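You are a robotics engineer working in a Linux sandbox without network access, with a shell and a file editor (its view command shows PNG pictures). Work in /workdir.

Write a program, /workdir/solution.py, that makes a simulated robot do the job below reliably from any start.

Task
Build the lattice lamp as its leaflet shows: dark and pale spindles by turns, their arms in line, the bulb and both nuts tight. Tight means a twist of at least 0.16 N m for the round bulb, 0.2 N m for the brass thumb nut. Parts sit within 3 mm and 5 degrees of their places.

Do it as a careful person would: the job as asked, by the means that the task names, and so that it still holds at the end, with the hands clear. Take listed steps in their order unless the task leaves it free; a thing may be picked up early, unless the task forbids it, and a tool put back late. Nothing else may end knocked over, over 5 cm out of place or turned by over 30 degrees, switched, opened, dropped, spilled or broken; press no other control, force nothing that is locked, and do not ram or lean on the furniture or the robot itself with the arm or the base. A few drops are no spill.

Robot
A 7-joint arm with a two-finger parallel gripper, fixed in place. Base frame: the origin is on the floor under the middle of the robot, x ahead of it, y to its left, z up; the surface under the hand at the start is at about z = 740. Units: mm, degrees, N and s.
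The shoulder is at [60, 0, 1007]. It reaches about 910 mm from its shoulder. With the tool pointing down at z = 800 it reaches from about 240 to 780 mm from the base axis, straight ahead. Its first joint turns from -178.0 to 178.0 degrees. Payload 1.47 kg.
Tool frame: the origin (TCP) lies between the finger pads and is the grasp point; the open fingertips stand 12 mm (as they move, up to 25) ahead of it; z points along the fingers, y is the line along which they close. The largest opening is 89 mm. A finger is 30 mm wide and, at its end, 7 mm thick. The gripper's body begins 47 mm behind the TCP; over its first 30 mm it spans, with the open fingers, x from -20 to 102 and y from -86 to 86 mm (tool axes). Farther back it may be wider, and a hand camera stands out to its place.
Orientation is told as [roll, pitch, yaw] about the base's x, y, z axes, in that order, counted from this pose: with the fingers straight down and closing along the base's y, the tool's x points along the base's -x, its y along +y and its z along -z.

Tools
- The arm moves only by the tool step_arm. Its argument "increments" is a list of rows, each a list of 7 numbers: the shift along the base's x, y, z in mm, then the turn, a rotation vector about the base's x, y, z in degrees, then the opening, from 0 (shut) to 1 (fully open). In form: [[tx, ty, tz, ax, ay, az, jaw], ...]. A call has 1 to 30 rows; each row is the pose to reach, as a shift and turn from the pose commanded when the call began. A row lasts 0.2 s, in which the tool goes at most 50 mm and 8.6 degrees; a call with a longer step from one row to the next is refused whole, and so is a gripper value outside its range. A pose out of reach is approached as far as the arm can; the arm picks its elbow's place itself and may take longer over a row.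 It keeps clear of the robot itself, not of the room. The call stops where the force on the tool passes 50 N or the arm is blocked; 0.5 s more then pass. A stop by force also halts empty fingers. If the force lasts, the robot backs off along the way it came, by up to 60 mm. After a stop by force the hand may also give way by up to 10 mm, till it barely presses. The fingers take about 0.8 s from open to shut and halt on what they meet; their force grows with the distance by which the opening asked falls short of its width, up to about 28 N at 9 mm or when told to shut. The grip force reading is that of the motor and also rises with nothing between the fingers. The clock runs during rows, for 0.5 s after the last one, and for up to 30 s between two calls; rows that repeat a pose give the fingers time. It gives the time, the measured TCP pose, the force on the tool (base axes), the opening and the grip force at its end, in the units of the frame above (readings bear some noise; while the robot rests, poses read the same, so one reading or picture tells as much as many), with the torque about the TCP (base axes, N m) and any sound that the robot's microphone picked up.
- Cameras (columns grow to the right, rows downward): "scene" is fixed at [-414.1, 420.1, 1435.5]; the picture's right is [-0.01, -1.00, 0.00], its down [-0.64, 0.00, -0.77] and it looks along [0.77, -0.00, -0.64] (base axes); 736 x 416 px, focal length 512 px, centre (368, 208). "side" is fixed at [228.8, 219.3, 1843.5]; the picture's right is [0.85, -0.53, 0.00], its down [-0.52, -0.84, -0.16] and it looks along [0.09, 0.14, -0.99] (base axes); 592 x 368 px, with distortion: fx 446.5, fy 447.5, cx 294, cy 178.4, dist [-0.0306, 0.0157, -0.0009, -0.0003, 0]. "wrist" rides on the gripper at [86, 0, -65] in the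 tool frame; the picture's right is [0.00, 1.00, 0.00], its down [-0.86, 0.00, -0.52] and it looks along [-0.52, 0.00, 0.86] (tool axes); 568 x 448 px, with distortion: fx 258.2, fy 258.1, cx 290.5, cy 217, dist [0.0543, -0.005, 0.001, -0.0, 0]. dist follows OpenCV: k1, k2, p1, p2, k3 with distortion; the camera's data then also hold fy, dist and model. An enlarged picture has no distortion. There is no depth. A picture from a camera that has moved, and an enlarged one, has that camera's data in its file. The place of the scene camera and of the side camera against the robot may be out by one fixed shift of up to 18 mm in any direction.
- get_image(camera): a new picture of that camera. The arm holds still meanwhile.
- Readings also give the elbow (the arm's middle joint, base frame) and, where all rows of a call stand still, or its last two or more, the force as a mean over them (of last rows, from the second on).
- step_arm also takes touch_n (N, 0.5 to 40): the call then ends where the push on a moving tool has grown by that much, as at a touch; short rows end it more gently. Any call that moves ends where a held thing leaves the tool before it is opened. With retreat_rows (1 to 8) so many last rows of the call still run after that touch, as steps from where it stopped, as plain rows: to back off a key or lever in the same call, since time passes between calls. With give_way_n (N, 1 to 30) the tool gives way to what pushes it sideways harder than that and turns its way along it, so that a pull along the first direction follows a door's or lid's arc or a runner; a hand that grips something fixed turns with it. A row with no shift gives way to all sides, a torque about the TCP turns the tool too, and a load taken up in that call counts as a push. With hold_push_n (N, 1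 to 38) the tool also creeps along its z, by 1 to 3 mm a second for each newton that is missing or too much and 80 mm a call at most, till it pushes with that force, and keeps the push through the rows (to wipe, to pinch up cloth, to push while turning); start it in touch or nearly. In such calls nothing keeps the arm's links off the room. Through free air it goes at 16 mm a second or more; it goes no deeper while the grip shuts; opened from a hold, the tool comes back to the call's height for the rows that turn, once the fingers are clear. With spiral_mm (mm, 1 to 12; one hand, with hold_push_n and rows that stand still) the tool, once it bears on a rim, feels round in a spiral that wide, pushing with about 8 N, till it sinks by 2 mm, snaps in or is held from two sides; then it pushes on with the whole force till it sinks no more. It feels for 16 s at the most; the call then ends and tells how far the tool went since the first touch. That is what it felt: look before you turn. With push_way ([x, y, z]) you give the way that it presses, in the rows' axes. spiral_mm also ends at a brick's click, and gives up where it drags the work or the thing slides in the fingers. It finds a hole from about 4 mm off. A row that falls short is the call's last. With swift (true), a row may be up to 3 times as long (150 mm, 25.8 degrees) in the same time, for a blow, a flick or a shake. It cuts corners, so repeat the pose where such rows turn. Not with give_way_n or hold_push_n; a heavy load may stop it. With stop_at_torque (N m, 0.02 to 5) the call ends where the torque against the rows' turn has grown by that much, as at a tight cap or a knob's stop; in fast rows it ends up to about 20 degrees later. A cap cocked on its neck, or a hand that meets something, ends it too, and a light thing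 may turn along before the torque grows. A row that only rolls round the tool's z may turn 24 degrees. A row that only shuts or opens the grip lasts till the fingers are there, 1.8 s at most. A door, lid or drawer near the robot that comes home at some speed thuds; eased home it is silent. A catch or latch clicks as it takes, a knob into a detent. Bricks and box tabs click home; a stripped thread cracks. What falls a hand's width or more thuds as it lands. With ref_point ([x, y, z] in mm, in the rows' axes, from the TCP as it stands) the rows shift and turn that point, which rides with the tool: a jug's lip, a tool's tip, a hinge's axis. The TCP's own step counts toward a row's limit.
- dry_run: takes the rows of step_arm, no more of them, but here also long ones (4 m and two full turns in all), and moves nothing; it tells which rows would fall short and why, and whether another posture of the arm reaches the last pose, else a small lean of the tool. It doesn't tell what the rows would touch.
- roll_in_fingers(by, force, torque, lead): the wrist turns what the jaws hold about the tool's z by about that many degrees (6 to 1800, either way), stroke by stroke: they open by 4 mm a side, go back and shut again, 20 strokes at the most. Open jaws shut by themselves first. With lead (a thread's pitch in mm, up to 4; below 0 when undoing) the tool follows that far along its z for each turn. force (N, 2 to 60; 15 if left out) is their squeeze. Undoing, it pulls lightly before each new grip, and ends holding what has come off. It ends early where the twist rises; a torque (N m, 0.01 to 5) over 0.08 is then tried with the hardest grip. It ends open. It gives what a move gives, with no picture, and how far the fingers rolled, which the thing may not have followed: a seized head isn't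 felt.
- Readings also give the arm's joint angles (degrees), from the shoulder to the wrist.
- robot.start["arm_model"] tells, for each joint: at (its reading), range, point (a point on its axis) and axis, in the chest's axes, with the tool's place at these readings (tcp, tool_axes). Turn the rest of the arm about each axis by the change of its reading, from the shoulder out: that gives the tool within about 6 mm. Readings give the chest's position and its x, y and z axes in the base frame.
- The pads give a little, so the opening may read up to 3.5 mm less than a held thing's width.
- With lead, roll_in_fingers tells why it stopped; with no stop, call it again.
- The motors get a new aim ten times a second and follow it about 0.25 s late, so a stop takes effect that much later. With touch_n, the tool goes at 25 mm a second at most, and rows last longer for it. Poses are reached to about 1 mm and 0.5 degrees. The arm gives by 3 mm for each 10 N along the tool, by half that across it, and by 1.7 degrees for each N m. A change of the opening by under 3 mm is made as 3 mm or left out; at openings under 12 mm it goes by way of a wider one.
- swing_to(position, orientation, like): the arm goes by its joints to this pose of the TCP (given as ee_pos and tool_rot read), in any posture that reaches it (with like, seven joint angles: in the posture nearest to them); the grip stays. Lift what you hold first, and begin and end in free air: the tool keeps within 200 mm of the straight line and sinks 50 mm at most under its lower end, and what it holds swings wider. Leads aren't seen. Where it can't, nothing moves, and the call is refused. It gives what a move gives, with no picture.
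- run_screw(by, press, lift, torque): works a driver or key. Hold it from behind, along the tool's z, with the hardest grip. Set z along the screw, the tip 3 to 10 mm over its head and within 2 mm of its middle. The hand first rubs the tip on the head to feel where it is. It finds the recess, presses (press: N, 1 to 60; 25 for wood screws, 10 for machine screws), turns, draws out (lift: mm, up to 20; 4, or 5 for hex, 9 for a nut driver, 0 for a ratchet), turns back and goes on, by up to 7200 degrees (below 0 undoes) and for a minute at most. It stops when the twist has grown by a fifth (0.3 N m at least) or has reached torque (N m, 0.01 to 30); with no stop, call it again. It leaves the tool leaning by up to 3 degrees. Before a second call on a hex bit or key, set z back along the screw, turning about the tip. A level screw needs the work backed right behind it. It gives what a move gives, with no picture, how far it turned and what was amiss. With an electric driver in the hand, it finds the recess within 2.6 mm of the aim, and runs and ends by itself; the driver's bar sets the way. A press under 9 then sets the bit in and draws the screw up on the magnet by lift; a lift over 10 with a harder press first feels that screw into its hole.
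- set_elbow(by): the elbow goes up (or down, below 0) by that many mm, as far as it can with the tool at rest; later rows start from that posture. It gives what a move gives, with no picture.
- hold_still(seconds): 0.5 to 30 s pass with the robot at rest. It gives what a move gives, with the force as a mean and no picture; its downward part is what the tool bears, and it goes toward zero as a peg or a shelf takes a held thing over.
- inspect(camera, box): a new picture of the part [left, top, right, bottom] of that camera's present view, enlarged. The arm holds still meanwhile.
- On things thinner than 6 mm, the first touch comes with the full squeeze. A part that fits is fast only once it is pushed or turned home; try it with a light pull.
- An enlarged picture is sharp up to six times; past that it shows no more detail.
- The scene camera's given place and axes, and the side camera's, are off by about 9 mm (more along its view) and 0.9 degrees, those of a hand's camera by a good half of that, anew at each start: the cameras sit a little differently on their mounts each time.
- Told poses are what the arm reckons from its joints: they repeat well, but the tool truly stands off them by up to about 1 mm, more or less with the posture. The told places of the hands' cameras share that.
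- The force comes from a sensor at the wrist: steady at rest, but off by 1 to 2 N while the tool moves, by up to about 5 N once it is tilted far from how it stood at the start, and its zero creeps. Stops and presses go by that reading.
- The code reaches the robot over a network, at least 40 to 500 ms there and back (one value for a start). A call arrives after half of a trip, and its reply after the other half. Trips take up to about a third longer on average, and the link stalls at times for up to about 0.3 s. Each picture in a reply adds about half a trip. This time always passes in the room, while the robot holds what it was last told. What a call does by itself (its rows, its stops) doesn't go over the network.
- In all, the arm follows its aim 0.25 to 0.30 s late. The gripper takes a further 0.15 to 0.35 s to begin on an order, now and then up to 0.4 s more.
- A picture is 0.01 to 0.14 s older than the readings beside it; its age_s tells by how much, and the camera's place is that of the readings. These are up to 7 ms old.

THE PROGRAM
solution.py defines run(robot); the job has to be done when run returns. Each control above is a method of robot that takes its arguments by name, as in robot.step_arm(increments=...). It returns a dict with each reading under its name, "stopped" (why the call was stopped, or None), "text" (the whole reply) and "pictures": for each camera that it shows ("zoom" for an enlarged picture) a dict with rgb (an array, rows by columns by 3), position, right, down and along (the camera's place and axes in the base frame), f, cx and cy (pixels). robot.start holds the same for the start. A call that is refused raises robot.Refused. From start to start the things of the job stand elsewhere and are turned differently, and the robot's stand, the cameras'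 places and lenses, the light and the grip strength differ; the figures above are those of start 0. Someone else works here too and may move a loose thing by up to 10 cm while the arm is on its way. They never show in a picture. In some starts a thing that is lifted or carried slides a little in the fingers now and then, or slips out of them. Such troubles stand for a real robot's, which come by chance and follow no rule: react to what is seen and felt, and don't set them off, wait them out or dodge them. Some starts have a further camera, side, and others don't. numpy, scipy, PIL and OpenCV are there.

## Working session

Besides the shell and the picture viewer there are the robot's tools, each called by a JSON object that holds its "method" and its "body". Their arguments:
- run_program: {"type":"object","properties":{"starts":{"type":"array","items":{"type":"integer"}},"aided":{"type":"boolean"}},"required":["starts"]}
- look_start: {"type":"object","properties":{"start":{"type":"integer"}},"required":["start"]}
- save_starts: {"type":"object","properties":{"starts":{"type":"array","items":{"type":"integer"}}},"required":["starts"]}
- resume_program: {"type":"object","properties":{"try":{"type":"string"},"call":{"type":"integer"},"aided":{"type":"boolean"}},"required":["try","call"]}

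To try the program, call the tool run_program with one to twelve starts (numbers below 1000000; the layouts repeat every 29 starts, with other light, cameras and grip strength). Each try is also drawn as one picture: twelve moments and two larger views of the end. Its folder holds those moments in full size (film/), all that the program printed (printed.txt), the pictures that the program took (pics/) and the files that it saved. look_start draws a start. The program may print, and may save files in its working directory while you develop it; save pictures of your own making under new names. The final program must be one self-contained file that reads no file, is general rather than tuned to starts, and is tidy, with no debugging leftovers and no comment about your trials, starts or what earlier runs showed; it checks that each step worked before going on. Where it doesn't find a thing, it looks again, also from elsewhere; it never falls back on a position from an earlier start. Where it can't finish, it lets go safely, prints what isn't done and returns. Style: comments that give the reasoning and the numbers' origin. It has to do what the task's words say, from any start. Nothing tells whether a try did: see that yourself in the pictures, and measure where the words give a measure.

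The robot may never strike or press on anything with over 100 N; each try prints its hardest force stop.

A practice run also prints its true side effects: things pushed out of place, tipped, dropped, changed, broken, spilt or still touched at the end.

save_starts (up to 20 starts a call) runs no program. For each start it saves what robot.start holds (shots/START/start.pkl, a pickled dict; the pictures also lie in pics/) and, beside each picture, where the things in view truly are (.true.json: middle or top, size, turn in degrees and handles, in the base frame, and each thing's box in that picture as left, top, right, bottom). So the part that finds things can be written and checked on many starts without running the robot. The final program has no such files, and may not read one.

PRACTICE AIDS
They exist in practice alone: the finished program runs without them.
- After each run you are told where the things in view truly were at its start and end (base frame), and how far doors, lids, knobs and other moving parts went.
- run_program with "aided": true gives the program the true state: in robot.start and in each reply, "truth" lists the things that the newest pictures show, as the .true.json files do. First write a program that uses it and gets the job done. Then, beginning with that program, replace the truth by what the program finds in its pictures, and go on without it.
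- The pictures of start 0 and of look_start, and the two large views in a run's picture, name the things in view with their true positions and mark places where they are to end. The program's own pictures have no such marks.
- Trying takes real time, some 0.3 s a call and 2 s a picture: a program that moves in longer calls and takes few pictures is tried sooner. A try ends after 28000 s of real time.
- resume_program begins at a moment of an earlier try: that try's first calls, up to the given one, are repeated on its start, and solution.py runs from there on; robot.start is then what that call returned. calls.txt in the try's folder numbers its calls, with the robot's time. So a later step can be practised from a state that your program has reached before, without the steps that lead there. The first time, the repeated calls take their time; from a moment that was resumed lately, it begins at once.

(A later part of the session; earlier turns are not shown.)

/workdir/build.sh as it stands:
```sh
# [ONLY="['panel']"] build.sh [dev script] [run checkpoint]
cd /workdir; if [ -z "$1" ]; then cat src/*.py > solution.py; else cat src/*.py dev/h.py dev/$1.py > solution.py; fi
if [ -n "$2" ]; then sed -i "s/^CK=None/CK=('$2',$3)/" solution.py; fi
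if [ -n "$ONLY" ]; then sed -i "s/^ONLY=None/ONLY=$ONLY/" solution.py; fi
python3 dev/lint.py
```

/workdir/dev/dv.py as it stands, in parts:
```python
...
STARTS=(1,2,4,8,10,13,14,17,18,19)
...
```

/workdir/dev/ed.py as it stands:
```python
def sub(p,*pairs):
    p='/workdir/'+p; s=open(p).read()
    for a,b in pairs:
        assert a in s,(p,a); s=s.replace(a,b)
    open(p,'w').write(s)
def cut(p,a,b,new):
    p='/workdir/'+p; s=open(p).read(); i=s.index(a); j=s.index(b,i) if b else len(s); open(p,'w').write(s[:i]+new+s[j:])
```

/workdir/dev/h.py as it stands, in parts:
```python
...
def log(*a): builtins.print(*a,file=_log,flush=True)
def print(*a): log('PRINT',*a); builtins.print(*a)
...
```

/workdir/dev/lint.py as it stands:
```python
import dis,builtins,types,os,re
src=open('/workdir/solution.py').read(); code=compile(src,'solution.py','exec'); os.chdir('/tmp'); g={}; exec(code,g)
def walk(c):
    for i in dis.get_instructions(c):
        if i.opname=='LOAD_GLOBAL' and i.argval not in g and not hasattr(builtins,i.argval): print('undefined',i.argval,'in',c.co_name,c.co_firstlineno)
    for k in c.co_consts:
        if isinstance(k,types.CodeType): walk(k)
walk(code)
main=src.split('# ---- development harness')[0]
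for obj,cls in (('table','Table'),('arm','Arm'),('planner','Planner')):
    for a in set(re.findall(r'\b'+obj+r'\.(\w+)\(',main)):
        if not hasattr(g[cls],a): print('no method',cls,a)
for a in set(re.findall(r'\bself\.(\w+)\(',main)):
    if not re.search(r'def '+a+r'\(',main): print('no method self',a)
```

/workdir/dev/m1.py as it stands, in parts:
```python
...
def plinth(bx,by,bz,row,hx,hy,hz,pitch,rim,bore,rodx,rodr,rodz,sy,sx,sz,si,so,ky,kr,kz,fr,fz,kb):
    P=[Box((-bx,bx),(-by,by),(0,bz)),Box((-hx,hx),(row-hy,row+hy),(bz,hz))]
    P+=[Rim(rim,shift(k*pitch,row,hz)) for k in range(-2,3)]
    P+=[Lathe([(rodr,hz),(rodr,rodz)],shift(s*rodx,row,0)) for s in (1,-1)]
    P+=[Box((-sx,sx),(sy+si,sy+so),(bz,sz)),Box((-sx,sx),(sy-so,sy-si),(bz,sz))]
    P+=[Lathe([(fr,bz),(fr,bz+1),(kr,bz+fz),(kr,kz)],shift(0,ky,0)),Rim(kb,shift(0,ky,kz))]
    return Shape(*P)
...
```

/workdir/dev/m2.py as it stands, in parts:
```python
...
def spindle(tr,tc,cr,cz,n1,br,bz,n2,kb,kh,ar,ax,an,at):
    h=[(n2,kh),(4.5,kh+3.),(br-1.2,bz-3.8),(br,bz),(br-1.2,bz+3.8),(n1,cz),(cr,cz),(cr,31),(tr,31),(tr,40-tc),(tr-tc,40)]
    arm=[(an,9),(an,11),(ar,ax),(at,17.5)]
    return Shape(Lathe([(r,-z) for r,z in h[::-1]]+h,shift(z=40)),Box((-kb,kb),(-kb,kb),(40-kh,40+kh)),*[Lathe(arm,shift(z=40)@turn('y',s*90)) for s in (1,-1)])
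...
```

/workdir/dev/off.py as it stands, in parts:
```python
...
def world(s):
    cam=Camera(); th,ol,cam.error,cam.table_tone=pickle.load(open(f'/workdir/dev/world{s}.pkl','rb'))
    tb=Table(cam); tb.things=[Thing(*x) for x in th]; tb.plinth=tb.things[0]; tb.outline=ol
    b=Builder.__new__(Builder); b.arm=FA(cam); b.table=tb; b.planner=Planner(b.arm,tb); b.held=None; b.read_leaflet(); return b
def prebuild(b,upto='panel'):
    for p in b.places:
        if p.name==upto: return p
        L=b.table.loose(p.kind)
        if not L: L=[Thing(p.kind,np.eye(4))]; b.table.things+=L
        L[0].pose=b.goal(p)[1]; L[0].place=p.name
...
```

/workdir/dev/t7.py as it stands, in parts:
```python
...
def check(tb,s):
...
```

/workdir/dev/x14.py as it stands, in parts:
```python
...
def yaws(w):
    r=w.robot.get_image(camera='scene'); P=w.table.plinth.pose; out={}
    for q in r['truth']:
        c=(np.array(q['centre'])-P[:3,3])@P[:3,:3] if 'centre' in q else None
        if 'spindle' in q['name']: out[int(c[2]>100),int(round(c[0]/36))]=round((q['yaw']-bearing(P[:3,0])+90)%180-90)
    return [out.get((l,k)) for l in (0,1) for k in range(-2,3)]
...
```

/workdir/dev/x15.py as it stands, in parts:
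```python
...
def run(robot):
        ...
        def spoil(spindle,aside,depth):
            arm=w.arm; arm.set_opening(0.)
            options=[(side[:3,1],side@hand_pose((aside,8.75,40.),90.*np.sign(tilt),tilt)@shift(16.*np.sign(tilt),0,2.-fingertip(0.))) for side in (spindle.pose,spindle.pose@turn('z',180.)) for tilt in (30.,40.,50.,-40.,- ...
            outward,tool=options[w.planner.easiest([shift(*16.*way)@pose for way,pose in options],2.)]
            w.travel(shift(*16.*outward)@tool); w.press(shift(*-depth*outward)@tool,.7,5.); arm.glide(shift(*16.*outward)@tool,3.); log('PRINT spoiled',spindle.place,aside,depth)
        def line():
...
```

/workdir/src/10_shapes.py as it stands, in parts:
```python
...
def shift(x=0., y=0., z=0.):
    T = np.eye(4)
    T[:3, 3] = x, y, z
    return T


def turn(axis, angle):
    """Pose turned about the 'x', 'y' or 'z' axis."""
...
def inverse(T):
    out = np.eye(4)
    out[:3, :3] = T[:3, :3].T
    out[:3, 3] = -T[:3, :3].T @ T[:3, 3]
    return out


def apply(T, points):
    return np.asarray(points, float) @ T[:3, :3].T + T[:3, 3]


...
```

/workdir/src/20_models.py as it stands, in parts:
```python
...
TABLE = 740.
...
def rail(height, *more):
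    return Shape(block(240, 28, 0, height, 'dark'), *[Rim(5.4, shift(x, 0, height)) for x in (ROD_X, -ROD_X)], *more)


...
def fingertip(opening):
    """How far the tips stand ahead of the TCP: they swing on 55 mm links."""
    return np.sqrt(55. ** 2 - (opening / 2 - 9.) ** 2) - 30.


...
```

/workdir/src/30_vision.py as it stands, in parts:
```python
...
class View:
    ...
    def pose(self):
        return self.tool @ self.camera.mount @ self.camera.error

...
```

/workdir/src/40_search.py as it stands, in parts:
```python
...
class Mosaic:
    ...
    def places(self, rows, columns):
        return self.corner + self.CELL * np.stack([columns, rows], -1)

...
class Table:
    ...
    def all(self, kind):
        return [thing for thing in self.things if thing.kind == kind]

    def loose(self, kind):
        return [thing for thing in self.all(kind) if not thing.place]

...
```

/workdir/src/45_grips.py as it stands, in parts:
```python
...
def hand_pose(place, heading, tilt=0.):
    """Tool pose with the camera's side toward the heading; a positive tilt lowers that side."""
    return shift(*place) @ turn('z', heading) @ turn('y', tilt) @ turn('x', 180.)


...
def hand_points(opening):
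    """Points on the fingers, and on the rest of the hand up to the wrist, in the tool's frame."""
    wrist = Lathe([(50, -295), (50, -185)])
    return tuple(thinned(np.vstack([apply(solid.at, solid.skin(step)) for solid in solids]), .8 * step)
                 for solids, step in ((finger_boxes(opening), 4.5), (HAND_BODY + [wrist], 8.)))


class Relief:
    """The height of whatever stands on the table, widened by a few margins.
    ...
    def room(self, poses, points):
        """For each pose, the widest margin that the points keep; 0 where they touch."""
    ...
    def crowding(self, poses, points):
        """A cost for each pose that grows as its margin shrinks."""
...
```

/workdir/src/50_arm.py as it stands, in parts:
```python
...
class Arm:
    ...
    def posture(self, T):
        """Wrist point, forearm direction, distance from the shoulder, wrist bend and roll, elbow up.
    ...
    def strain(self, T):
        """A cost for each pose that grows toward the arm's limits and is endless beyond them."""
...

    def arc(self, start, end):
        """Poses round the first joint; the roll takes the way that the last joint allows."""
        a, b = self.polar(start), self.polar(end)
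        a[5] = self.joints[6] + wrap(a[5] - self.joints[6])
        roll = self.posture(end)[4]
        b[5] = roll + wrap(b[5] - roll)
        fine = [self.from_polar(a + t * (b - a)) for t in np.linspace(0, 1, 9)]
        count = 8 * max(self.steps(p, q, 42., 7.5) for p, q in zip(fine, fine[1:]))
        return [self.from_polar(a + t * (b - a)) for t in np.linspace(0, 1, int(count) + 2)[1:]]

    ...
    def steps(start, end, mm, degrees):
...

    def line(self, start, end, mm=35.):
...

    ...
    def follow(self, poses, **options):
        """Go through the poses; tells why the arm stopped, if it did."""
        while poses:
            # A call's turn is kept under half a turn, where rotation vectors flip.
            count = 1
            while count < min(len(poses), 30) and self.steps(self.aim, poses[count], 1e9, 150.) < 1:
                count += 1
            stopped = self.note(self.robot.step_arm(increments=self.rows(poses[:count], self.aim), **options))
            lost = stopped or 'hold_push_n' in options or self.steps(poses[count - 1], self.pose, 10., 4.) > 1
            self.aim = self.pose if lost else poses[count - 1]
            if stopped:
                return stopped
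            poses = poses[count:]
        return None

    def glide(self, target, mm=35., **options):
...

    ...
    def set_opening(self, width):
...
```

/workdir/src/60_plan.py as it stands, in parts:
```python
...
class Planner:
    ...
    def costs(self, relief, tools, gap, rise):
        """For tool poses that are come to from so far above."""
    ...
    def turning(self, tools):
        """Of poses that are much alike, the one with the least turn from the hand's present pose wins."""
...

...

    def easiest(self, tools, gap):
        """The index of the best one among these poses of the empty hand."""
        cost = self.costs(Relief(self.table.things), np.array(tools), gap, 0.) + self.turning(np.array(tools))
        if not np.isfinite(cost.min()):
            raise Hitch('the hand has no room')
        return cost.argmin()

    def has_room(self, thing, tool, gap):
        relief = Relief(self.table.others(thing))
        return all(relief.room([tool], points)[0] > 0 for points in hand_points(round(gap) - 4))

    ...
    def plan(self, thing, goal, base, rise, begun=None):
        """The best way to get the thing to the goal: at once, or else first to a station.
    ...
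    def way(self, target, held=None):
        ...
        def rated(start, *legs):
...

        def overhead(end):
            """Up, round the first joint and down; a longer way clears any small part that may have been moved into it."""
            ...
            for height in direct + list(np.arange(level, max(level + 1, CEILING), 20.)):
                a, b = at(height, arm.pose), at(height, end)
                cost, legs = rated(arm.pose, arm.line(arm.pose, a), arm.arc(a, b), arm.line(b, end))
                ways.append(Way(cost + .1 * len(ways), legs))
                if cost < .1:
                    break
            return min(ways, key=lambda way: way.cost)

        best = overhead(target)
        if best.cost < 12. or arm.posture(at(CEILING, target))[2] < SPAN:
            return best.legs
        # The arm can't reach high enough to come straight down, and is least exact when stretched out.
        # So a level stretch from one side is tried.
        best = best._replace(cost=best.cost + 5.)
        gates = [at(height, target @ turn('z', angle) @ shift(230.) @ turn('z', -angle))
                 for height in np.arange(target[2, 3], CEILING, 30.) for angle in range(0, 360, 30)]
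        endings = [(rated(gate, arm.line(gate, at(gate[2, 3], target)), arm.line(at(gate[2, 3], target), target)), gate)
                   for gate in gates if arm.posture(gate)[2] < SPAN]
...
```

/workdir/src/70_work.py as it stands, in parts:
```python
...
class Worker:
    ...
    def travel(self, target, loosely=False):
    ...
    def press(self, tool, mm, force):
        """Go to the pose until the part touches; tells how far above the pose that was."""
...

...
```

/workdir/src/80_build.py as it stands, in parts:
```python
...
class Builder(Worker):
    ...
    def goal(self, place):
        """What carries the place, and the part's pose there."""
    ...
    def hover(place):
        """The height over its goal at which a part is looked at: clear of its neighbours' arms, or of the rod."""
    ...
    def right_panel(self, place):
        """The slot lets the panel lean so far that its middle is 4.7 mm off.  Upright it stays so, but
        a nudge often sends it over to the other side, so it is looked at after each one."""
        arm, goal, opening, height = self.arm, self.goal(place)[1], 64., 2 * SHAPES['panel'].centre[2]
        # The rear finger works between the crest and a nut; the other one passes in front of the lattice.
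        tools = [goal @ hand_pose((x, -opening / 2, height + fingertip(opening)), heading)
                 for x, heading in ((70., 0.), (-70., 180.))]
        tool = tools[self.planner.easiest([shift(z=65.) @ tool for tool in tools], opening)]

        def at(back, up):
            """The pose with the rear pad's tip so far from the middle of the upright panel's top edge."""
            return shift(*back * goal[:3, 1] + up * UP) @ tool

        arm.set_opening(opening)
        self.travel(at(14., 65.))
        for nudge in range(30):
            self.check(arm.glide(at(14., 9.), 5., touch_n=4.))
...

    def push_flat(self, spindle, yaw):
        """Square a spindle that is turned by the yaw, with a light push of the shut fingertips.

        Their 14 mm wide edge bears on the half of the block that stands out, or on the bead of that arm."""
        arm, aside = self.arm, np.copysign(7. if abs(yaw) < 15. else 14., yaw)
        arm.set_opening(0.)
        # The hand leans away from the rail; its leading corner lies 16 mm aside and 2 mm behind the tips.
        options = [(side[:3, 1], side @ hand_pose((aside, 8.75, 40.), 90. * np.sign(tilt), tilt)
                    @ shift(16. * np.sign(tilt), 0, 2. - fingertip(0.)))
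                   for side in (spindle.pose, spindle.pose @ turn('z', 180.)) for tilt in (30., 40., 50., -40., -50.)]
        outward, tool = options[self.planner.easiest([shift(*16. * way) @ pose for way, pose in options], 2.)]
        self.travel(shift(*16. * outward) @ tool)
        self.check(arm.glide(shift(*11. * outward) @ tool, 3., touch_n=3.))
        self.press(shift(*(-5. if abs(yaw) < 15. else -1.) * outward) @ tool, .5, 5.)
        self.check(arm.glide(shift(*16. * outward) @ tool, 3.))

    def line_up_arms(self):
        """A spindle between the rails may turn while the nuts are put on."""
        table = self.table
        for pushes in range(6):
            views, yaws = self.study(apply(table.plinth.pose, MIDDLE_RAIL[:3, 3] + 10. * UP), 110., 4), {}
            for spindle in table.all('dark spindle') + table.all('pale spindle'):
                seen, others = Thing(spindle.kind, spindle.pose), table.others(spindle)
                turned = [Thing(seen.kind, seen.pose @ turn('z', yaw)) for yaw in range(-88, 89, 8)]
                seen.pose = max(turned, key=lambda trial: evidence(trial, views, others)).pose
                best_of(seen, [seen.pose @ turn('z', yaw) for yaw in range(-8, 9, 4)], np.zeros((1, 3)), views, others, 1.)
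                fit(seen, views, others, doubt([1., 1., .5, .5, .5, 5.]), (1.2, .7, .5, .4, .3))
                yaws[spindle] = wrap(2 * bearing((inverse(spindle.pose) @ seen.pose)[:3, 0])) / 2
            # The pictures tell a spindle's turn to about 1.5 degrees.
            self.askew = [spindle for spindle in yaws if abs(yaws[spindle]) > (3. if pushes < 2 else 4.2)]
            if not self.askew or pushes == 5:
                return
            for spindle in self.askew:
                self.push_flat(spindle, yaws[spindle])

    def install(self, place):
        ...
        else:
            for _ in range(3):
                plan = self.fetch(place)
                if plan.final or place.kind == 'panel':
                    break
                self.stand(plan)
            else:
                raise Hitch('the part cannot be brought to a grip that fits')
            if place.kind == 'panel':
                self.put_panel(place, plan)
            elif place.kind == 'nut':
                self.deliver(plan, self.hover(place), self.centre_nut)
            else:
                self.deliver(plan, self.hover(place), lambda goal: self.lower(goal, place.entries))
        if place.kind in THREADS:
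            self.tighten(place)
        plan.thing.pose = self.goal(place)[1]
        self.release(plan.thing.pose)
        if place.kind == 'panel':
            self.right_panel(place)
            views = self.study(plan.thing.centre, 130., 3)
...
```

```bash
cd /workdir && for f in $(grep -l 'slipped out' runs/0{2[2-9],3}*/log.txt); do echo "== $f"; grep -n 'slipped out' $f | while IFS=: read n rest; do sed -n "$((n-3)),$((n))p" $f | grep -v '^in hand\|^lowered' | cut -c1-210 | tail -3; sed -n "$n,$((n+140))p" $f | grep '^+' | head -1 | cut -c1-150; done; done 2>/dev/null | head -90
```

```text
== runs/022_start10/log.txt
  #553 5x[-12.7,-27.6,141.1,-0.1,0.1,0,0] -> [366.6,646.5,984.9] F[0.7,0.5,-0.2] T[-0.05,0.09,0.06] w18.0  
  #554 12x[156.8,-361.5,0,-0,-0.2,-89.3,0] -> [482.9,499.8,985.4] F[0.5,0.2,-0.2] T[-0.01,0.06,0.03] w0.0 j[32,27,19,83,5,58,-47] stopped in row 6: the held thing left the tool; the commanded pose is now the me
PRINT upper spindle 4: the part slipped out
+ dark spindle 0.26/0.60 [543.7, 446.1, 749.2, 90.0, -0.3, -147.2] TRUE [0.0, -0.7, -0.2] tilt 90 vs 90.0 yaw 0.2
== runs/029_start8/log.txt
  #333 3x[0.4,-0.2,100.8,0.1,0.1,-0,0] -> [318,539.9,959.4] F[0.5,-0.8,-0.2] T[0.09,0.04,0.02] w17.5  
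  #334 13x[241.7,-402.9,0,0.3,0.1,3,0] -> [346.6,519.1,958.9] F[0.1,-0.7,0] T[0.09,0,0.02] w0.0 j[42,36,39,75,-38,88,-53] stopped in row 1: the held thing left the tool; the commanded pose is now the measured o
PRINT lower spindle 5: the part slipped out
+ dark spindle 0.29/0.62 [280.9, 548.6, 748.3, 90.0, 0.3, -177.2] TRUE [1.1, 0.4, 0.7] tilt 90 vs 90.0 yaw 0.2
== runs/031_start12/log.txt
  #351 5x[0,0,20,0,0,0,0]{'touch_n': 12.0} -> [318.2,290.6,791.2] F[0.1,-0.3,-0.1] T[0.02,0.03,-0.01] w0.0  stopped in row 5: the held thing left the tool; the commanded pose is now the measured one
take 348 0.74/662 [-0.0, 0.1, 0.0, -0.0, 0.0, 0.0] TRUE [-0.6, -0.3, -0.0] tilt 0 vs 0.1 yaw 0.1 w 0.0
PRINT middle rail: the part slipped out
+ middle rail 0.43/0.76 [318.3, 299.3, 739.9, 0.0, 0.0, 88.0] TRUE [-0.3, -0.3, 0.1] tilt 0 vs 0.0 yaw 0.0
take 397 0.76/662 [0.0, -0.0, 0.1, -0.0, 0.0, 0.0] TRUE [-0.2, -0.1, 49.8] tilt 0 vs 0.1 yaw 0.1 w 27.9
  #402 8x[21.2,23.5,328.9,15,-0.5,0,0] -> [338.8,314.4,1150.5] F[-0.1,-0.4,-0.3] T[0.04,-0.01,0] w0.0  stopped in row 8: the held thing left the tool; the commanded pose is now the measured one
PRINT middle rail: the part slipped out
+ middle rail 0.39/0.72 [333.5, 347.6, 739.8, -0.0, -0.0, 80.9] TRUE [-0.5, 0.4, 0.2] tilt 0 vs 0.0 yaw 0.1
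  #691 2x[0,0,30,0,0,0,0] -> [484.8,-567.5,845] F[-0.3,0.1,-0.2] T[-0.03,-0.04,-0.01] w0.0  stopped in row 2: the held thing left the tool; the commanded pose is now the measured one
take 687 0.87/945 [-0.1, 0.0, -0.0, -0.0, 0.1, -0.0] TRUE [-0.8, -1.0, 0.1] tilt 0 vs 0.2 yaw -0.0 w 0.0
PRINT upper spindle 3: the part slipped out
+ pale spindle 0.18/0.75 [487.3, -569.1, 740.0, -0.0, -0.1, -6.0] TRUE [-0.2, 0.0, 0.0] tilt 0 vs 0.1 yaw -0.0
== runs/034_start13/log.txt
take 659 0.87/906 [-0.0, -0.1, -0.1, -0.0, 0.0, -0.1] TRUE [-0.9, -0.8, 50.3] tilt 0 vs 0.1 yaw 0.2 w 17.9
  #664 5x[-3.2,-12.1,141.6,-0.1,0.1,-0,0] -> [233.1,728.3,986.1] F[-0.3,-1,1.7] T[0.09,0.04,0.05] w0.0  stopped in row 5: the held thing left the tool; the commanded pose is now the measured one
PRINT upper spindle 2: the part slipped out
+ dark spindle 0.20/0.62 [237.5, 730.7, 739.9, 0.0, -0.0, 33.8] TRUE [0.5, -0.6, 0.1] tilt 0 vs 0.0 yaw 1.2
== runs/034_start16/log.txt
  #394 6x[-0.9,0.5,194.7,0.1,0.2,0.1,0] -> [414.9,234.8,1017.2] F[-0.8,0.4,-0.1] T[-0.02,-0.1,0.02] w24.0  
  #395 19x[45.7,-475.2,0,62.1,-72.3,56.1,0] -> [500,52.5,1016.9] F[-0.9,-0.6,-0.8] T[0.15,-0.04,-0.11] w0.0 j[-8,17,0,91,25,104,-43] stopped in row 8: the held thing left the tool; the commanded pose is now the
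PRINT upper right post: the part slipped out
+ panel 0.10/0.65 [636.3, -365.8, 753.7, 1.3, 0.6, 87.0] 
```

```bash
cd /workdir && cat dev/ed.py && cat > /tmp/e1.py <<'EOF'
exec(open('dev/ed.py').read())
sub('src/50_arm.py',
('''    def arc(self, start, end):''','''    def arc(self, start, end, mm=42.):'''),
('''self.steps(p, q, 42., 7.5) for p, q in zip(fine''','''self.steps(p, q, mm, 7.5) for p, q in zip(fine'''),
('''        while poses:
            # A call's''','''        while poses:
            behind = self.steps(self.aim, poses[0], 49., 8.4)       # in rows; more than one where the last call fell short
            if behind > 8:
                return 'the arm fell short of its way'
            if behind > 1:
                poses = self.line(self.aim, poses[0]) + poses[1:]
            # A call's'''))
sub('src/60_plan.py',
('''        best = overhead(target)
''','''        def low():
            """The lower and slower a part is carried, the less far it bounces and rolls should it slip."""
            poses = np.array([arm.pose] + arm.arc(arm.pose, target, 20.))
            heights = TABLE + 100. - (points @ poses[:, 2, :3].T).min(axis=0)
            heights[[0, -1]] = np.maximum(heights, poses[:, 2, 3])[[0, -1]]
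            for _ in range(20):
                heights += 15. * (relief.room(list(map(at, heights, poses)), points) < relief.MARGINS[-1])
            apart = np.abs(np.subtract.outer(*[np.arange(len(poses))] * 2))
            poses = list(map(at, (heights - 30. * np.maximum(apart - 1, 0)).max(axis=1), poses))
            return rated(arm.pose, arm.line(arm.pose, poses[0]), poses[1:], arm.line(poses[-1], target))

        best = overhead(target)
        if held and held.kind != 'panel' and np.linalg.norm((target - arm.pose)[:2, 3]) > 60.:
            way = low()
            best = way if way.cost < best.cost + 2. else best
'''))
cut('src/80_build.py','    def push_flat(self','    def line_up_arms(self)','''    def push_flat(self, spindle, yaw):
        """Square a spindle that is turned by the yaw, with a light push of the shut fingertips.

        Their 14 mm wide edge bears on the block's face; that of a spindle turned far, on the bead of its nearer arm."""
        arm, far = self.arm, abs(yaw) > 16.
        arm.set_opening(0.)
        # The hand leans away from the rail; its leading corner lies 16 mm aside and 2 mm behind the tips.
        options = [(side[:3, 1], side @ hand_pose((np.copysign(14. * far, yaw), 8.75, 40.), 90. * np.sign(tilt), tilt)
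                    @ shift(16. * np.sign(tilt), 0, 2. - fingertip(0.)))
                   for side in (spindle.pose, spindle.pose @ turn('z', 180.)) for tilt in (28., 34., 40., 50., 60., -40., -50., -60.)]
        outward, tool = options[self.planner.easiest([shift(*16. * way) @ pose for way, pose in options], 2., spindle)]
        self.travel(shift(*16. * outward) @ tool)
        self.check(arm.glide(shift(*11. * outward) @ tool, 3., touch_n=3.))
        self.press(shift(*(-1. if far else -5.) * outward) @ tool, .5, 4.5)
        self.check(arm.glide(shift(*16. * outward) @ tool, 3.))

''')
EOF
python3 /tmp/e1.py; cat dev/t26.py | head -30
```

```text
def sub(p,*pairs):
    p='/workdir/'+p; s=open(p).read()
    for a,b in pairs:
        assert a in s,(p,a); s=s.replace(a,b)
    open(p,'w').write(s)
def cut(p,a,b,new):
    p='/workdir/'+p; s=open(p).read(); i=s.index(a); j=s.index(b,i) if b else len(s); open(p,'w').write(s[:i]+new+s[j:])
# the way of the held panel from the table to the slot
exec(open('/workdir/dev/off.py').read())
import time
def test(b,tag):
    pl=b.places[-1]; t=b.table.all('panel')[0]; g=grips('panel')[0]; base,goal=b.goal(pl)
    goal=b.planner.rate(Relief(b.table.others(t)),'panel',goal@pl.before,[g],30.)[1][0]
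    for other in (grips('panel')[5],g):
        pose=b.planner.footing(t,(other,g)); keep=t.pose; t.pose=shift(z=30)@pose; b.arm.pose=t.pose@g.tool; b.arm.opening=3.
        b.arm.joints[6]=b.arm.posture(b.arm.pose)[4]
        t0=time.time(); legs=b.planner.way(shift(z=b.hover(pl))@goal@g.tool,t); t.pose=keep
        print(tag,f'{time.time()-t0:.1f}s',[(l[-1][0][:3,3].round().tolist(),''.join('.N'[int(r[1])] for r in l)) for l in legs])
test(ckworld('031_start9',667),9)
for s in STARTS:
    b=world(s); prebuild(b); test(b,s)
```

```bash
cd /workdir && cat > /tmp/e2.py <<'EOF'
exec(open('dev/ed.py').read())
cut('src/60_plan.py','    def easiest(self','    def has_room','''    def easiest(self, tools, gap, ends=None):
        """The index of the best one among these poses of the empty hand, if any has room.

        At their ends, where given, only the hand's body needs room: the fingers may reach in under a rail."""
        relief, tools = Relief(self.table.things), np.array(tools)
        cost = self.costs(relief, tools, gap, 0.) + self.turning(tools)
        if ends:
            cost += relief.crowding(ends, hand_points(0)[1]) + self.arm.strain(np.array(ends))
        return cost.argmin() if np.isfinite(cost.min()) else None

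''')
cut('src/80_build.py','    def push_flat(self','    def line_up_arms(self)','''    def push_flat(self, spindle, yaw):
        """Square a spindle that is turned by the yaw with a light push of the shut fingertips; tells if they had room.

        Their 14 mm wide edge bears on the block's face; where the spindle is turned far, on the bead of its nearer arm."""
        arm, far = self.arm, abs(yaw) > 16.
        # The hand leans away from the rail; its leading corner lies 16 mm aside and 2 mm behind the tips.
        tools = [(side[:3, 1], side @ hand_pose((np.copysign(14. * far, yaw), 8.75, 40.), 90. * np.sign(tilt), tilt)
                  @ shift(16. * np.sign(tilt), 0, 2. - fingertip(0.)))
                 for side in (spindle.pose, spindle.pose @ turn('z', 180.)) for tilt in (28, 33, 40, 50, 60, -40, -50, -60)]
        starts, nears, ends = ([shift(*mm * outward) @ tool for outward, tool in tools] for mm in (16., 11., -1. if far else -5.))
        k = self.planner.easiest(starts, 2., [tool for _, tool in tools])
        if k is None:
            return False
        arm.set_opening(0.)
        self.travel(starts[k])
        self.check(arm.glide(nears[k], 3., touch_n=3.))
        self.press(ends[k], .5, 4.5)
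        self.check(arm.glide(starts[k], 3.))
        return True

''')
sub('src/80_build.py',
('''            if not self.askew or pushes == 5:
                return
            for spindle in self.askew:
                self.push_flat(spindle, yaws[spindle])
''','''            if pushes == 5 or not any([self.push_flat(spindle, yaws[spindle]) for spindle in self.askew]):
                return
'''),
('''(3. if pushes < 2 else 4.2)''','''(3.3 if pushes < 2 else 4.2)'''),
('''        tool = tools[self.planner.easiest([shift(z=65.) @ tool for tool in tools], opening)]
''','''        tool = tools[self.planner.easiest([shift(z=65.) @ tool for tool in tools], opening) or 0]
'''),
('''        if place.kind == 'panel':
            self.right_panel(place)
''','''        if place.kind == 'panel':
            if self.askew:      # on its stand the panel may have been in the way
                self.line_up_arms()
            self.right_panel(place)
'''))
sub('dev/x15.py',('''for tilt in (30.,40.,50.,-40.,-50.)]
            outward,tool=options[w.planner.easiest([shift(*16.*way)@pose for way,pose in options],2.)]
''','''for tilt in (28.,33.,40.,50.,60.,-40.,-50.,-60.)]
            k=w.planner.easiest([shift(*16.*way)@pose for way,pose in options],2.,[p for _,p in options])
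            if k is None: log('PRINT no room to spoil',spindle.place); return
            outward,tool=options[k]
'''))
EOF
python3 /tmp/e2.py
cat > dev/t29.py <<'EOF'
# which pushes on the spindles have room
exec(open('/workdir/dev/off.py').read())
def test(b,tag):
    out=[]
    for sp in sorted((t for t in b.table.things if 'spindle' in t.kind),key=lambda t:t.place):
        tilts=(28, 33, 40, 50, 60, -40, -50, -60)
        tools = [(side[:3, 1], side @ hand_pose((0, 8.75, 40.), 90. * np.sign(tilt), tilt) @ shift(16. * np.sign(tilt), 0, 2. - fingertip(0.))) for side in (sp.pose, sp.pose @ turn('z', 180.)) for tilt in tilts]
        k=b.planner.easiest([shift(*16*o)@t for o,t in tools],2.,[t for _,t in tools])
        out.append('  - ' if k is None else f"{'RF'[int((tools[k][0]@b.table.plinth.pose[:3,1])<0)]}{tilts[k%8]:3}")
    print(tag,' '.join(out))
for s in STARTS:
    b=world(s); prebuild(b); test(b,f'{s:2}')
    P=b.table.all('panel')[0]; P.pose=b.goal(b.places[-1])[1]; test(b,'  +')
EOF
time python3 dev/t29.py
```

```text
 1 F 40 F 40   -    -    -  R 28 R 28 R 28 R 28 R 28
  + F 40 F 40 F 40 F 40 F 40 F-40 F-40 F-40 F-40 F-40
 2 F 40 F 33 F 33   -    -  R 28 R 28 R 28 R 28 R 28
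  + F 40 F 33 F 33 F 33 F 40 F-40 F-40 F-40 F-40 F-40
 4 F 28 F 28 F 33 F 33 F 33 R 28 R 28 R 28 R 28 R 28
  + F 28 F 28 F 33 F 33 F 33 F 28 F 28 F 28 F 28 F 28
 8 F 28 F 33 F 33 F 33 F 33 R 28 R 28 R 28 R 28 R 28
  + F 28 F 33 F 33 F 33 F 33 F 28 F 28 F 28 F 28 F 28
10 F 40 F 33 F 40 F 40 F 40 F 28 F 28 F 28 F 28 F 28
  + F 40 F 33 F 40 F 40 F 40 F 28 F 28 F 28 F 28 F 28
13 F 28 F 28 F 28 F 28 F 28 R 28 R 28 R 28 R 28 R 28
  + F 28 F 28 F 28 F 28 F 28 F 28 F 28 F 28 F 28 F 28
14 F 33 F 33 F 33 F 33 F 33 R 28 F 28 F 28 F 28 F 28
  + F 33 F 33 F 33 F 33 F 33 F 28 F 28 F 28 F 28 F 28
17 F 28 F 28 F 28 F 33 F 33 F 28 F-40 F 28 F 28 F 28
  + F 28 F 28 F 28 F 33 F 33 F 28 F-40 F 28 F 28 F 28
18 F 40 F 33 F 33 F 33 F 33 F 28 F 28 F 28 F 28 F 28
  + F 40 F 33 F 33 F 33 F 33 F 28 F 28 F 28 F 28 F 28
19 F 28 F 33 F 33 F 33 F 33 R 28 R 28 R 28 R 28 F 28
  + F 28 F 33 F 33 F 33 F 33 F 28 F 28 F 28 F 28 F 28
real	0m4.246s
user	0m3.708s
sys	0m0.516s
```

```bash
cd /workdir && cat > dev/t30.py <<'EOF'
# ways of held parts: how high is the part's lowest point
exec(open('/workdir/dev/off.py').read())
import time,sys
for s in map(int,sys.argv[1:]):
    b=world(s)
    for pl in b.places[:-1]:
        L=b.table.loose(pl.kind)
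        if not L: continue
        p=b.plan(pl,L); t=p.thing
        t.pose=shift(z=50)@p.source; b.arm.pose=t.pose@p.grip.tool; b.arm.opening=p.grip.width; b.arm.joints[6]=b.arm.posture(b.arm.pose)[4]
        t0=time.time(); legs=b.planner.way(shift(z=b.hover(pl) if p.final else 30)@p.goal@p.grip.tool,t); dt=time.time()-t0
        P=[r[0] for l in legs for r in l]; st=max(b.arm.steps(a,c,49.,8.4) for a,c in zip(P,P[1:]))
        low=[apply(T@inverse(p.grip.tool),t.shape.skin)[:,2].min()-TABLE for T,_ in legs[1]]
        print(s,f'{pl.name[:16]:16} {dt:.1f}s step {st:.2f}',[len(l) for l in legs],sum(r[1] for l in legs for r in l),' '.join(f'{h/10:.0f}' for h in low[::2]))
        t.pose=b.goal(pl)[1]; t.place=pl.name
EOF
python3 dev/t30.py 2 19
```

```text
2 bulb             0.2s step 0.85 [2, 15, 2] 0 10 10 10 10 10 10 10 10
2 lower left post  0.3s step 0.69 [2, 23, 1] 0 10 10 10 10 10 10 10 10 10 16 22 22
2 lower right post 0.3s step 0.71 [2, 27, 1] 0 10 10 10 10 10 10 10 10 10 13 13 16 22 22
2 lower spindle 5  1.9s step 0.84 [2, 28, 4] 1 10 10 10 10 10 10 10 10 10 10 10 13 16 19
2 lower spindle 1  1.7s step 0.70 [2, 28, 4] 1 10 10 10 10 10 10 10 10 13 14 15 15 13 19
2 lower spindle 4  1.8s step 0.87 [2, 36, 1] 1 10 10 10 10 10 10 10 10 10 10 10 10 10 12 12 11 10 10
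2 lower spindle 3  1.5s step 0.71 [2, 17, 2] 0 10 10 10 10 10 13 13 12 12
2 lower spindle 2  1.6s step 0.68 [2, 14, 1] 1 10 10 10 10 10 10 10
2 middle rail      0.2s step 0.71 [2, 24, 1] 0 10 10 10 10 10 10 10 13 14 15 22 22
2 upper left post  0.2s step 0.69 [2, 20, 1] 0 10 10 12 12 15 15 15 16 22 22
2 upper right post 0.2s step 0.69 [2, 26, 1] 0 10 10 10 10 10 10 10 10 10 10 16 22 22
2 upper spindle 5  1.3s step 0.85 [2, 14, 2] 1 10 10 10 15 15 16 20
2 upper spindle 1  1.3s step 0.69 [2, 18, 2] 1 10 10 10 10 10 10 10 15 20
2 upper spindle 4  1.3s step 0.71 [2, 19, 1] 0 10 10 10 10 10 10 10 15 18 17
2 upper spindle 3  1.4s step 0.88 [2, 20, 1] 0 10 10 10 10 10 12 15 14 15 17
2 upper spindle 2  1.3s step 0.70 [2, 24, 2] 0 10 10 10 10 10 10 10 14 14 16 21 20
2 top rail         0.2s step 0.71 [4, 15, 1] 0 18 21 21 20 19 20 22 22
2 left nut         0.2s step 0.68 [2, 16, 1] 0 10 10 10 10 13 19 22 22
2 right nut        0.3s step 0.71 [2, 22, 1] 0 10 10 10 10 10 10 12 13 19 24 23
19 bulb             0.2s step 0.84 [2, 15, 2] 0 10 10 10 10 10 10 10 10
19 lower left post  0.2s step 0.67 [2, 12, 1] 0 10 15 16 18 22 22
19 lower right post 0.2s step 0.75 [2, 20, 1] 0 15 15 19 22 22 19 16 16 19 22
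19 lower spindle 5  1.7s step 0.88 [2, 27, 4] 1 10 10 10 10 10 10 10 13 15 15 15 14 16 19
19 lower spindle 1  1.7s step 0.70 [2, 21, 5] 1 10 10 10 10 10 10 10 14 19 22 22
19 lower spindle 4  1.8s step 0.87 [5, 27, 5] 1 22 22 22 22 22 22 22 22 22 22 22 22 22 22
19 lower spindle 3  1.5s step 0.72 [2, 14, 1] 0 10 10 10 13 14 15 10
19 lower spindle 2  1.7s step 0.72 [2, 21, 2] 1 10 10 10 13 19 22 22 22 16 13 13
19 middle rail      0.2s step 0.70 [2, 21, 1] 0 10 13 19 22 22 22 22 22 22 22 22
19 upper left post  0.2s step 0.69 [2, 22, 1] 0 10 10 10 10 10 10 10 10 16 22 22
19 upper right post 0.3s step 0.70 [2, 36, 1] 0 10 10 10 10 10 10 10 10 10 10 10 10 14 15 15 16 22 22
19 upper spindle 5  1.3s step 0.70 [2, 13, 2] 1 10 10 10 16 22 22 22
19 upper spindle 1  1.3s step 0.72 [3, 15, 2] 1 18 22 22 22 19 15 17 20
19 upper spindle 4  1.4s step 0.70 [2, 25, 1] 0 10 10 10 10 10 10 10 10 14 15 15 14 17
19 upper spindle 3  1.4s step 0.71 [2, 22, 2] 0 10 10 10 10 10 16 22 22 22 21 21
19 upper spindle 2  1.4s step 0.70 [2, 23, 2] 0 10 10 10 10 10 10 10 10 13 17 19 19
19 top rail         0.2s step 0.65 [2, 11, 1] 0 11 14 17 22 22 22
19 left nut         0.3s step 0.70 [2, 17, 1] 0 10 15 18 21 24 24 24 24 22
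19 right nut        0.2s step 0.67 [2, 14, 1] 0 10 10 10 16 21 22 22
```

```bash
cd /workdir && bash build.sh x15
```

```text
(no output)
```

{"method": "run_program", "body": {"starts": [38,40,45,47], "aided": true}}

```text
start 38: the program ran to its end; ended at 2234 s after 967 calls; force stops 0; side effects: none; picture: runs/036_start38/film.png
truly, at the start (base frame, mm): weighted lamp plinth middle [534.0, 410.0, 845.0], turned -40.0 degrees; dark spindle middle [267.0, 764.0, 780.0], turned 30.0 degrees; dark spindle middle [358.0, 682.0, 780.0], turned -175.0 degrees; dark spindle middle [409.0, 659.0, 780.0], turned -174.0 degrees; dark spindle middle [347.0, 575.0, 791.0], turned -42.0 degrees; dark spindle middle [383.0, 543.0, 791.0], turned -42.0 degrees; pale spindle middle [535.0, 186.0, 780.0], turned 61.0 degrees; pale spindle middle [661.0, 120.0, 791.0], turned -46.0 degrees; pale spindle middle [694.0, 86.0, 791.0], turned -46.0 degrees; pale spindle middle [728.0, 51.0, 791.0], turned -46.0 degrees; pale spindle middle [762.0, 17.0, 791.0], turned -46.0 degrees; bored post middle [295.0, 507.0, 783.0], turned 116.0 degrees; bored post middle [229.0, 445.0, 771.0], turned 61.0 degrees; bored post middle [214.0, 337.0, 771.0], turned 0.0 degrees; bored post middle [153.0, 370.0, 771.0], turned -120.0 degrees; middle rail middle [106.0, 511.0, 750.0], turned -80.0 degrees
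truly, at the end (base frame, mm): weighted lamp plinth middle [534.0, 410.0, 845.0], turned -40.0 degrees; dark spindle middle [479.0, 401.0, 895.0], turned 139.0 degrees; dark spindle middle [533.0, 355.0, 895.0], turned 139.0 degrees; dark spindle middle [506.0, 378.0, 813.0], turned 138.0 degrees; dark spindle middle [561.0, 331.0, 813.0], turned -41.0 degrees; dark spindle middle [451.0, 424.0, 813.0], turned 140.0 degrees; pale spindle middle [506.0, 378.0, 895.0], turned 142.0 degrees; pale spindle middle [533.0, 354.0, 813.0], turned 139.0 degrees; pale spindle middle [561.0, 331.0, 895.0], turned -42.0 degrees; pale spindle middle [479.0, 401.0, 813.0], turned -40.0 degrees; pale spindle middle [451.0, 425.0, 895.0], turned 139.0 degrees; bored post middle [428.0, 445.0, 813.0], turned 118.0 degrees; bored post middle [585.0, 311.0, 813.0], turned 126.0 degrees; bored post middle [428.0, 445.0, 895.0], turned 2.0 degrees; bored post middle [584.0, 311.0, 895.0], turned -114.0 degrees; middle rail middle [506.0, 378.0, 854.0], turned -40.0 degrees
lower spindle 3: the part is not where it was
middle rail: the part is not where it was
upper spindle 5: the part is not seen to sit right
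undone [] []

start 40: the program ran to its end; ended at 2854 s after 1304 calls; force stops 0; side effects: none; picture: runs/036_start40/film.png
truly, at the start (base frame, mm): weighted lamp plinth middle [486.0, 285.0, 845.0], turned -49.0 degrees; dark spindle middle [311.0, 665.0, 780.0], turned 157.0 degrees; dark spindle middle [295.0, 575.0, 791.0], turned -45.0 degrees; dark spindle middle [418.0, 599.0, 780.0], turned -137.0 degrees; dark spindle middle [421.0, 544.0, 780.0], turned -69.0 degrees; dark spindle middle [486.0, 445.0, 780.0], turned 115.0 degrees; pale spindle middle [599.0, 107.0, 791.0], turned -39.0 degrees; pale spindle middle [636.0, 77.0, 791.0], turned -39.0 degrees; pale spindle middle [673.0, 46.0, 791.0], turned -39.0 degrees; pale spindle middle [710.0, 16.0, 791.0], turned -39.0 degrees; pale spindle middle [852.0, 1.0, 780.0], turned 134.0 degrees; bored post middle [318.0, 463.0, 771.0], turned -43.0 degrees; bored post middle [241.0, 688.0, 771.0], turned 177.0 degrees; bored post middle [308.0, 152.0, 771.0], turned -4.0 degrees; bored post middle [239.0, 267.0, 771.0], turned 35.0 degrees; middle rail middle [220.0, 369.0, 750.0], turned -44.0 degrees
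truly, at the end (base frame, mm): weighted lamp plinth middle [486.0, 285.0, 845.0], turned -49.0 degrees; dark spindle middle [430.0, 285.0, 895.0], turned 128.0 degrees; dark spindle middle [501.0, 203.0, 813.0], turned -49.0 degrees; dark spindle middle [478.0, 230.0, 895.0], turned -49.0 degrees; dark spindle middle [406.0, 312.0, 813.0], turned -49.0 degrees; dark spindle middle [454.0, 257.0, 813.0], turned 131.0 degrees; pale spindle middle [406.0, 312.0, 895.0], turned -49.0 degrees; pale spindle middle [501.0, 204.0, 895.0], turned 131.0 degrees; pale spindle middle [478.0, 230.0, 813.0], turned 131.0 degrees; pale spindle middle [430.0, 285.0, 813.0], turned 132.0 degrees; pale spindle middle [454.0, 258.0, 895.0], turned 131.0 degrees; bored post middle [522.0, 180.0, 813.0], turned 13.0 degrees; bored post middle [385.0, 335.0, 895.0], turned 173.0 degrees; bored post middle [522.0, 180.0, 895.0], turned -8.0 degrees; bored post middle [386.0, 335.0, 813.0], turned 16.0 degrees; middle rail middle [454.0, 257.0, 854.0], turned -49.0 degrees
upper right post: the part is not where it was
top rail: the part slipped out
undone [] []

start 45: the program ran to its end; ended at 2164 s after 1029 calls; force stops 0; side effects: none; picture: runs/036_start45/film.png
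truly, at the start (base frame, mm): weighted lamp plinth middle [504.0, -116.0, 845.0], turned -88.0 degrees; dark spindle middle [622.0, 359.0, 780.0], turned -163.0 degrees; dark spindle middle [655.0, 268.0, 780.0], turned 132.0 degrees; dark spindle middle [560.0, 202.0, 791.0], turned -100.0 degrees; dark spindle middle [657.0, 171.0, 780.0], turned -119.0 degrees; dark spindle middle [544.0, 107.0, 791.0], turned -100.0 degrees; pale spindle middle [468.0, -318.0, 791.0], turned -95.0 degrees; pale spindle middle [464.0, -366.0, 791.0], turned -95.0 degrees; pale spindle middle [460.0, -414.0, 791.0], turned -95.0 degrees; pale spindle middle [456.0, -461.0, 791.0], turned -95.0 degrees; pale spindle middle [452.0, -509.0, 791.0], turned -95.0 degrees; bored post middle [495.0, 382.0, 771.0], turned 89.0 degrees; bored post middle [393.0, 233.0, 751.0], turned 94.0 degrees; bored post middle [414.0, 293.0, 771.0], turned 105.0 degrees; bored post middle [613.0, -44.0, 771.0], turned -85.0 degrees; middle rail middle [304.0, 171.0, 750.0], turned -89.0 degrees
truly, at the end (base frame, mm): weighted lamp plinth middle [504.0, -116.0, 845.0], turned -88.0 degrees; dark spindle middle [461.0, -82.0, 895.0], turned -88.0 degrees; dark spindle middle [463.0, -154.0, 895.0], turned 93.0 degrees; dark spindle middle [465.0, -189.0, 813.0], turned -88.0 degrees; dark spindle middle [462.0, -117.0, 813.0], turned -87.0 degrees; dark spindle middle [459.0, -45.0, 813.0], turned 93.0 degrees; pale spindle middle [462.0, -118.0, 895.0], turned -89.0 degrees; pale spindle middle [460.0, -46.0, 895.0], turned -88.0 degrees; pale spindle middle [465.0, -190.0, 895.0], turned -87.0 degrees; pale spindle middle [463.0, -153.0, 813.0], turned 92.0 degrees; pale spindle middle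 [461.0, -82.0, 813.0], turned 92.0 degrees; bored post middle [465.0, -220.0, 813.0], turned 46.0 degrees; bored post middle [466.0, -221.0, 895.0], turned -143.0 degrees; bored post middle [458.0, -15.0, 813.0], turned 91.0 degrees; bored post middle [458.0, -15.0, 895.0], turned -86.0 degrees; middle rail middle [462.0, -118.0, 854.0], turned -88.0 degrees
lower right post: the part is not where it was
upper right post: the part slipped out
upper spindle 2: the part is not where it was
right nut: the part is not where it was
panel: an end of the panel is caught
undone [] []

start 47: the program ran to its end; ended at 2678 s after 1079 calls; force stops 0; side effects: none; picture: runs/036_start47/film.png
truly, at the start (base frame, mm): weighted lamp plinth middle [477.0, -94.0, 845.0], turned 78.0 degrees; dark spindle middle [544.0, 324.0, 791.0], turned -90.0 degrees; dark spindle middle [661.0, 269.0, 780.0], turned 48.0 degrees; dark spindle middle [544.0, 228.0, 791.0], turned -90.0 degrees; dark spindle middle [545.0, 180.0, 791.0], turned -90.0 degrees; dark spindle middle [545.0, 132.0, 791.0], turned -90.0 degrees; pale spindle middle [488.0, -308.0, 791.0], turned -99.0 degrees; pale spindle middle [481.0, -356.0, 791.0], turned -99.0 degrees; pale spindle middle [474.0, -403.0, 791.0], turned -99.0 degrees; pale spindle middle [467.0, -451.0, 791.0], turned -99.0 degrees; pale spindle middle [481.0, -575.0, 780.0], turned -131.0 degrees; bored post middle [612.0, 20.0, 771.0], turned -155.0 degrees; bored post middle [665.0, 155.0, 771.0], turned 54.0 degrees; bored post middle [437.0, 309.0, 783.0], turned -80.0 degrees; bored post middle [380.0, 104.0, 771.0], turned 3.0 degrees; middle rail middle [311.0, 278.0, 750.0], turned 110.0 degrees
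truly, at the end (base frame, mm): weighted lamp plinth middle [477.0, -94.0, 845.0], turned 78.0 degrees; dark spindle middle [503.0, -173.0, 813.0], turned 78.0 degrees; dark spindle middle [526.0, -68.0, 895.0], turned 79.0 degrees; dark spindle middle [533.0, -33.0, 813.0], turned 78.0 degrees; dark spindle middle [511.0, -138.0, 895.0], turned -102.0 degrees; dark spindle middle [518.0, -103.0, 813.0], turned 78.0 degrees; pale spindle middle [504.0, -174.0, 895.0], turned 78.0 degrees; pale spindle middle [526.0, -68.0, 813.0], turned 78.0 degrees; pale spindle middle [511.0, -138.0, 813.0], turned 77.0 degrees; pale spindle middle [534.0, -33.0, 895.0], turned -102.0 degrees; pale spindle middle [519.0, -103.0, 895.0], turned -102.0 degrees; bored post middle [540.0, -2.0, 895.0], turned -156.0 degrees; bored post middle [497.0, -204.0, 895.0], turned 44.0 degrees; bored post middle [540.0, -2.0, 813.0], turned -125.0 degrees; bored post middle [497.0, -204.0, 813.0], turned 51.0 degrees; middle rail middle [519.0, -103.0, 854.0], turned 78.0 degrees
lower left post: the part is not where it was
upper left post: the part is not seen to sit right
upper spindle 5: the part is not seen to sit right
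top rail: the part is not where it was
upper spindle 5: no grip has room
right nut: the part is not seen to sit right
panel: the part is not where it was
undone [] []
```

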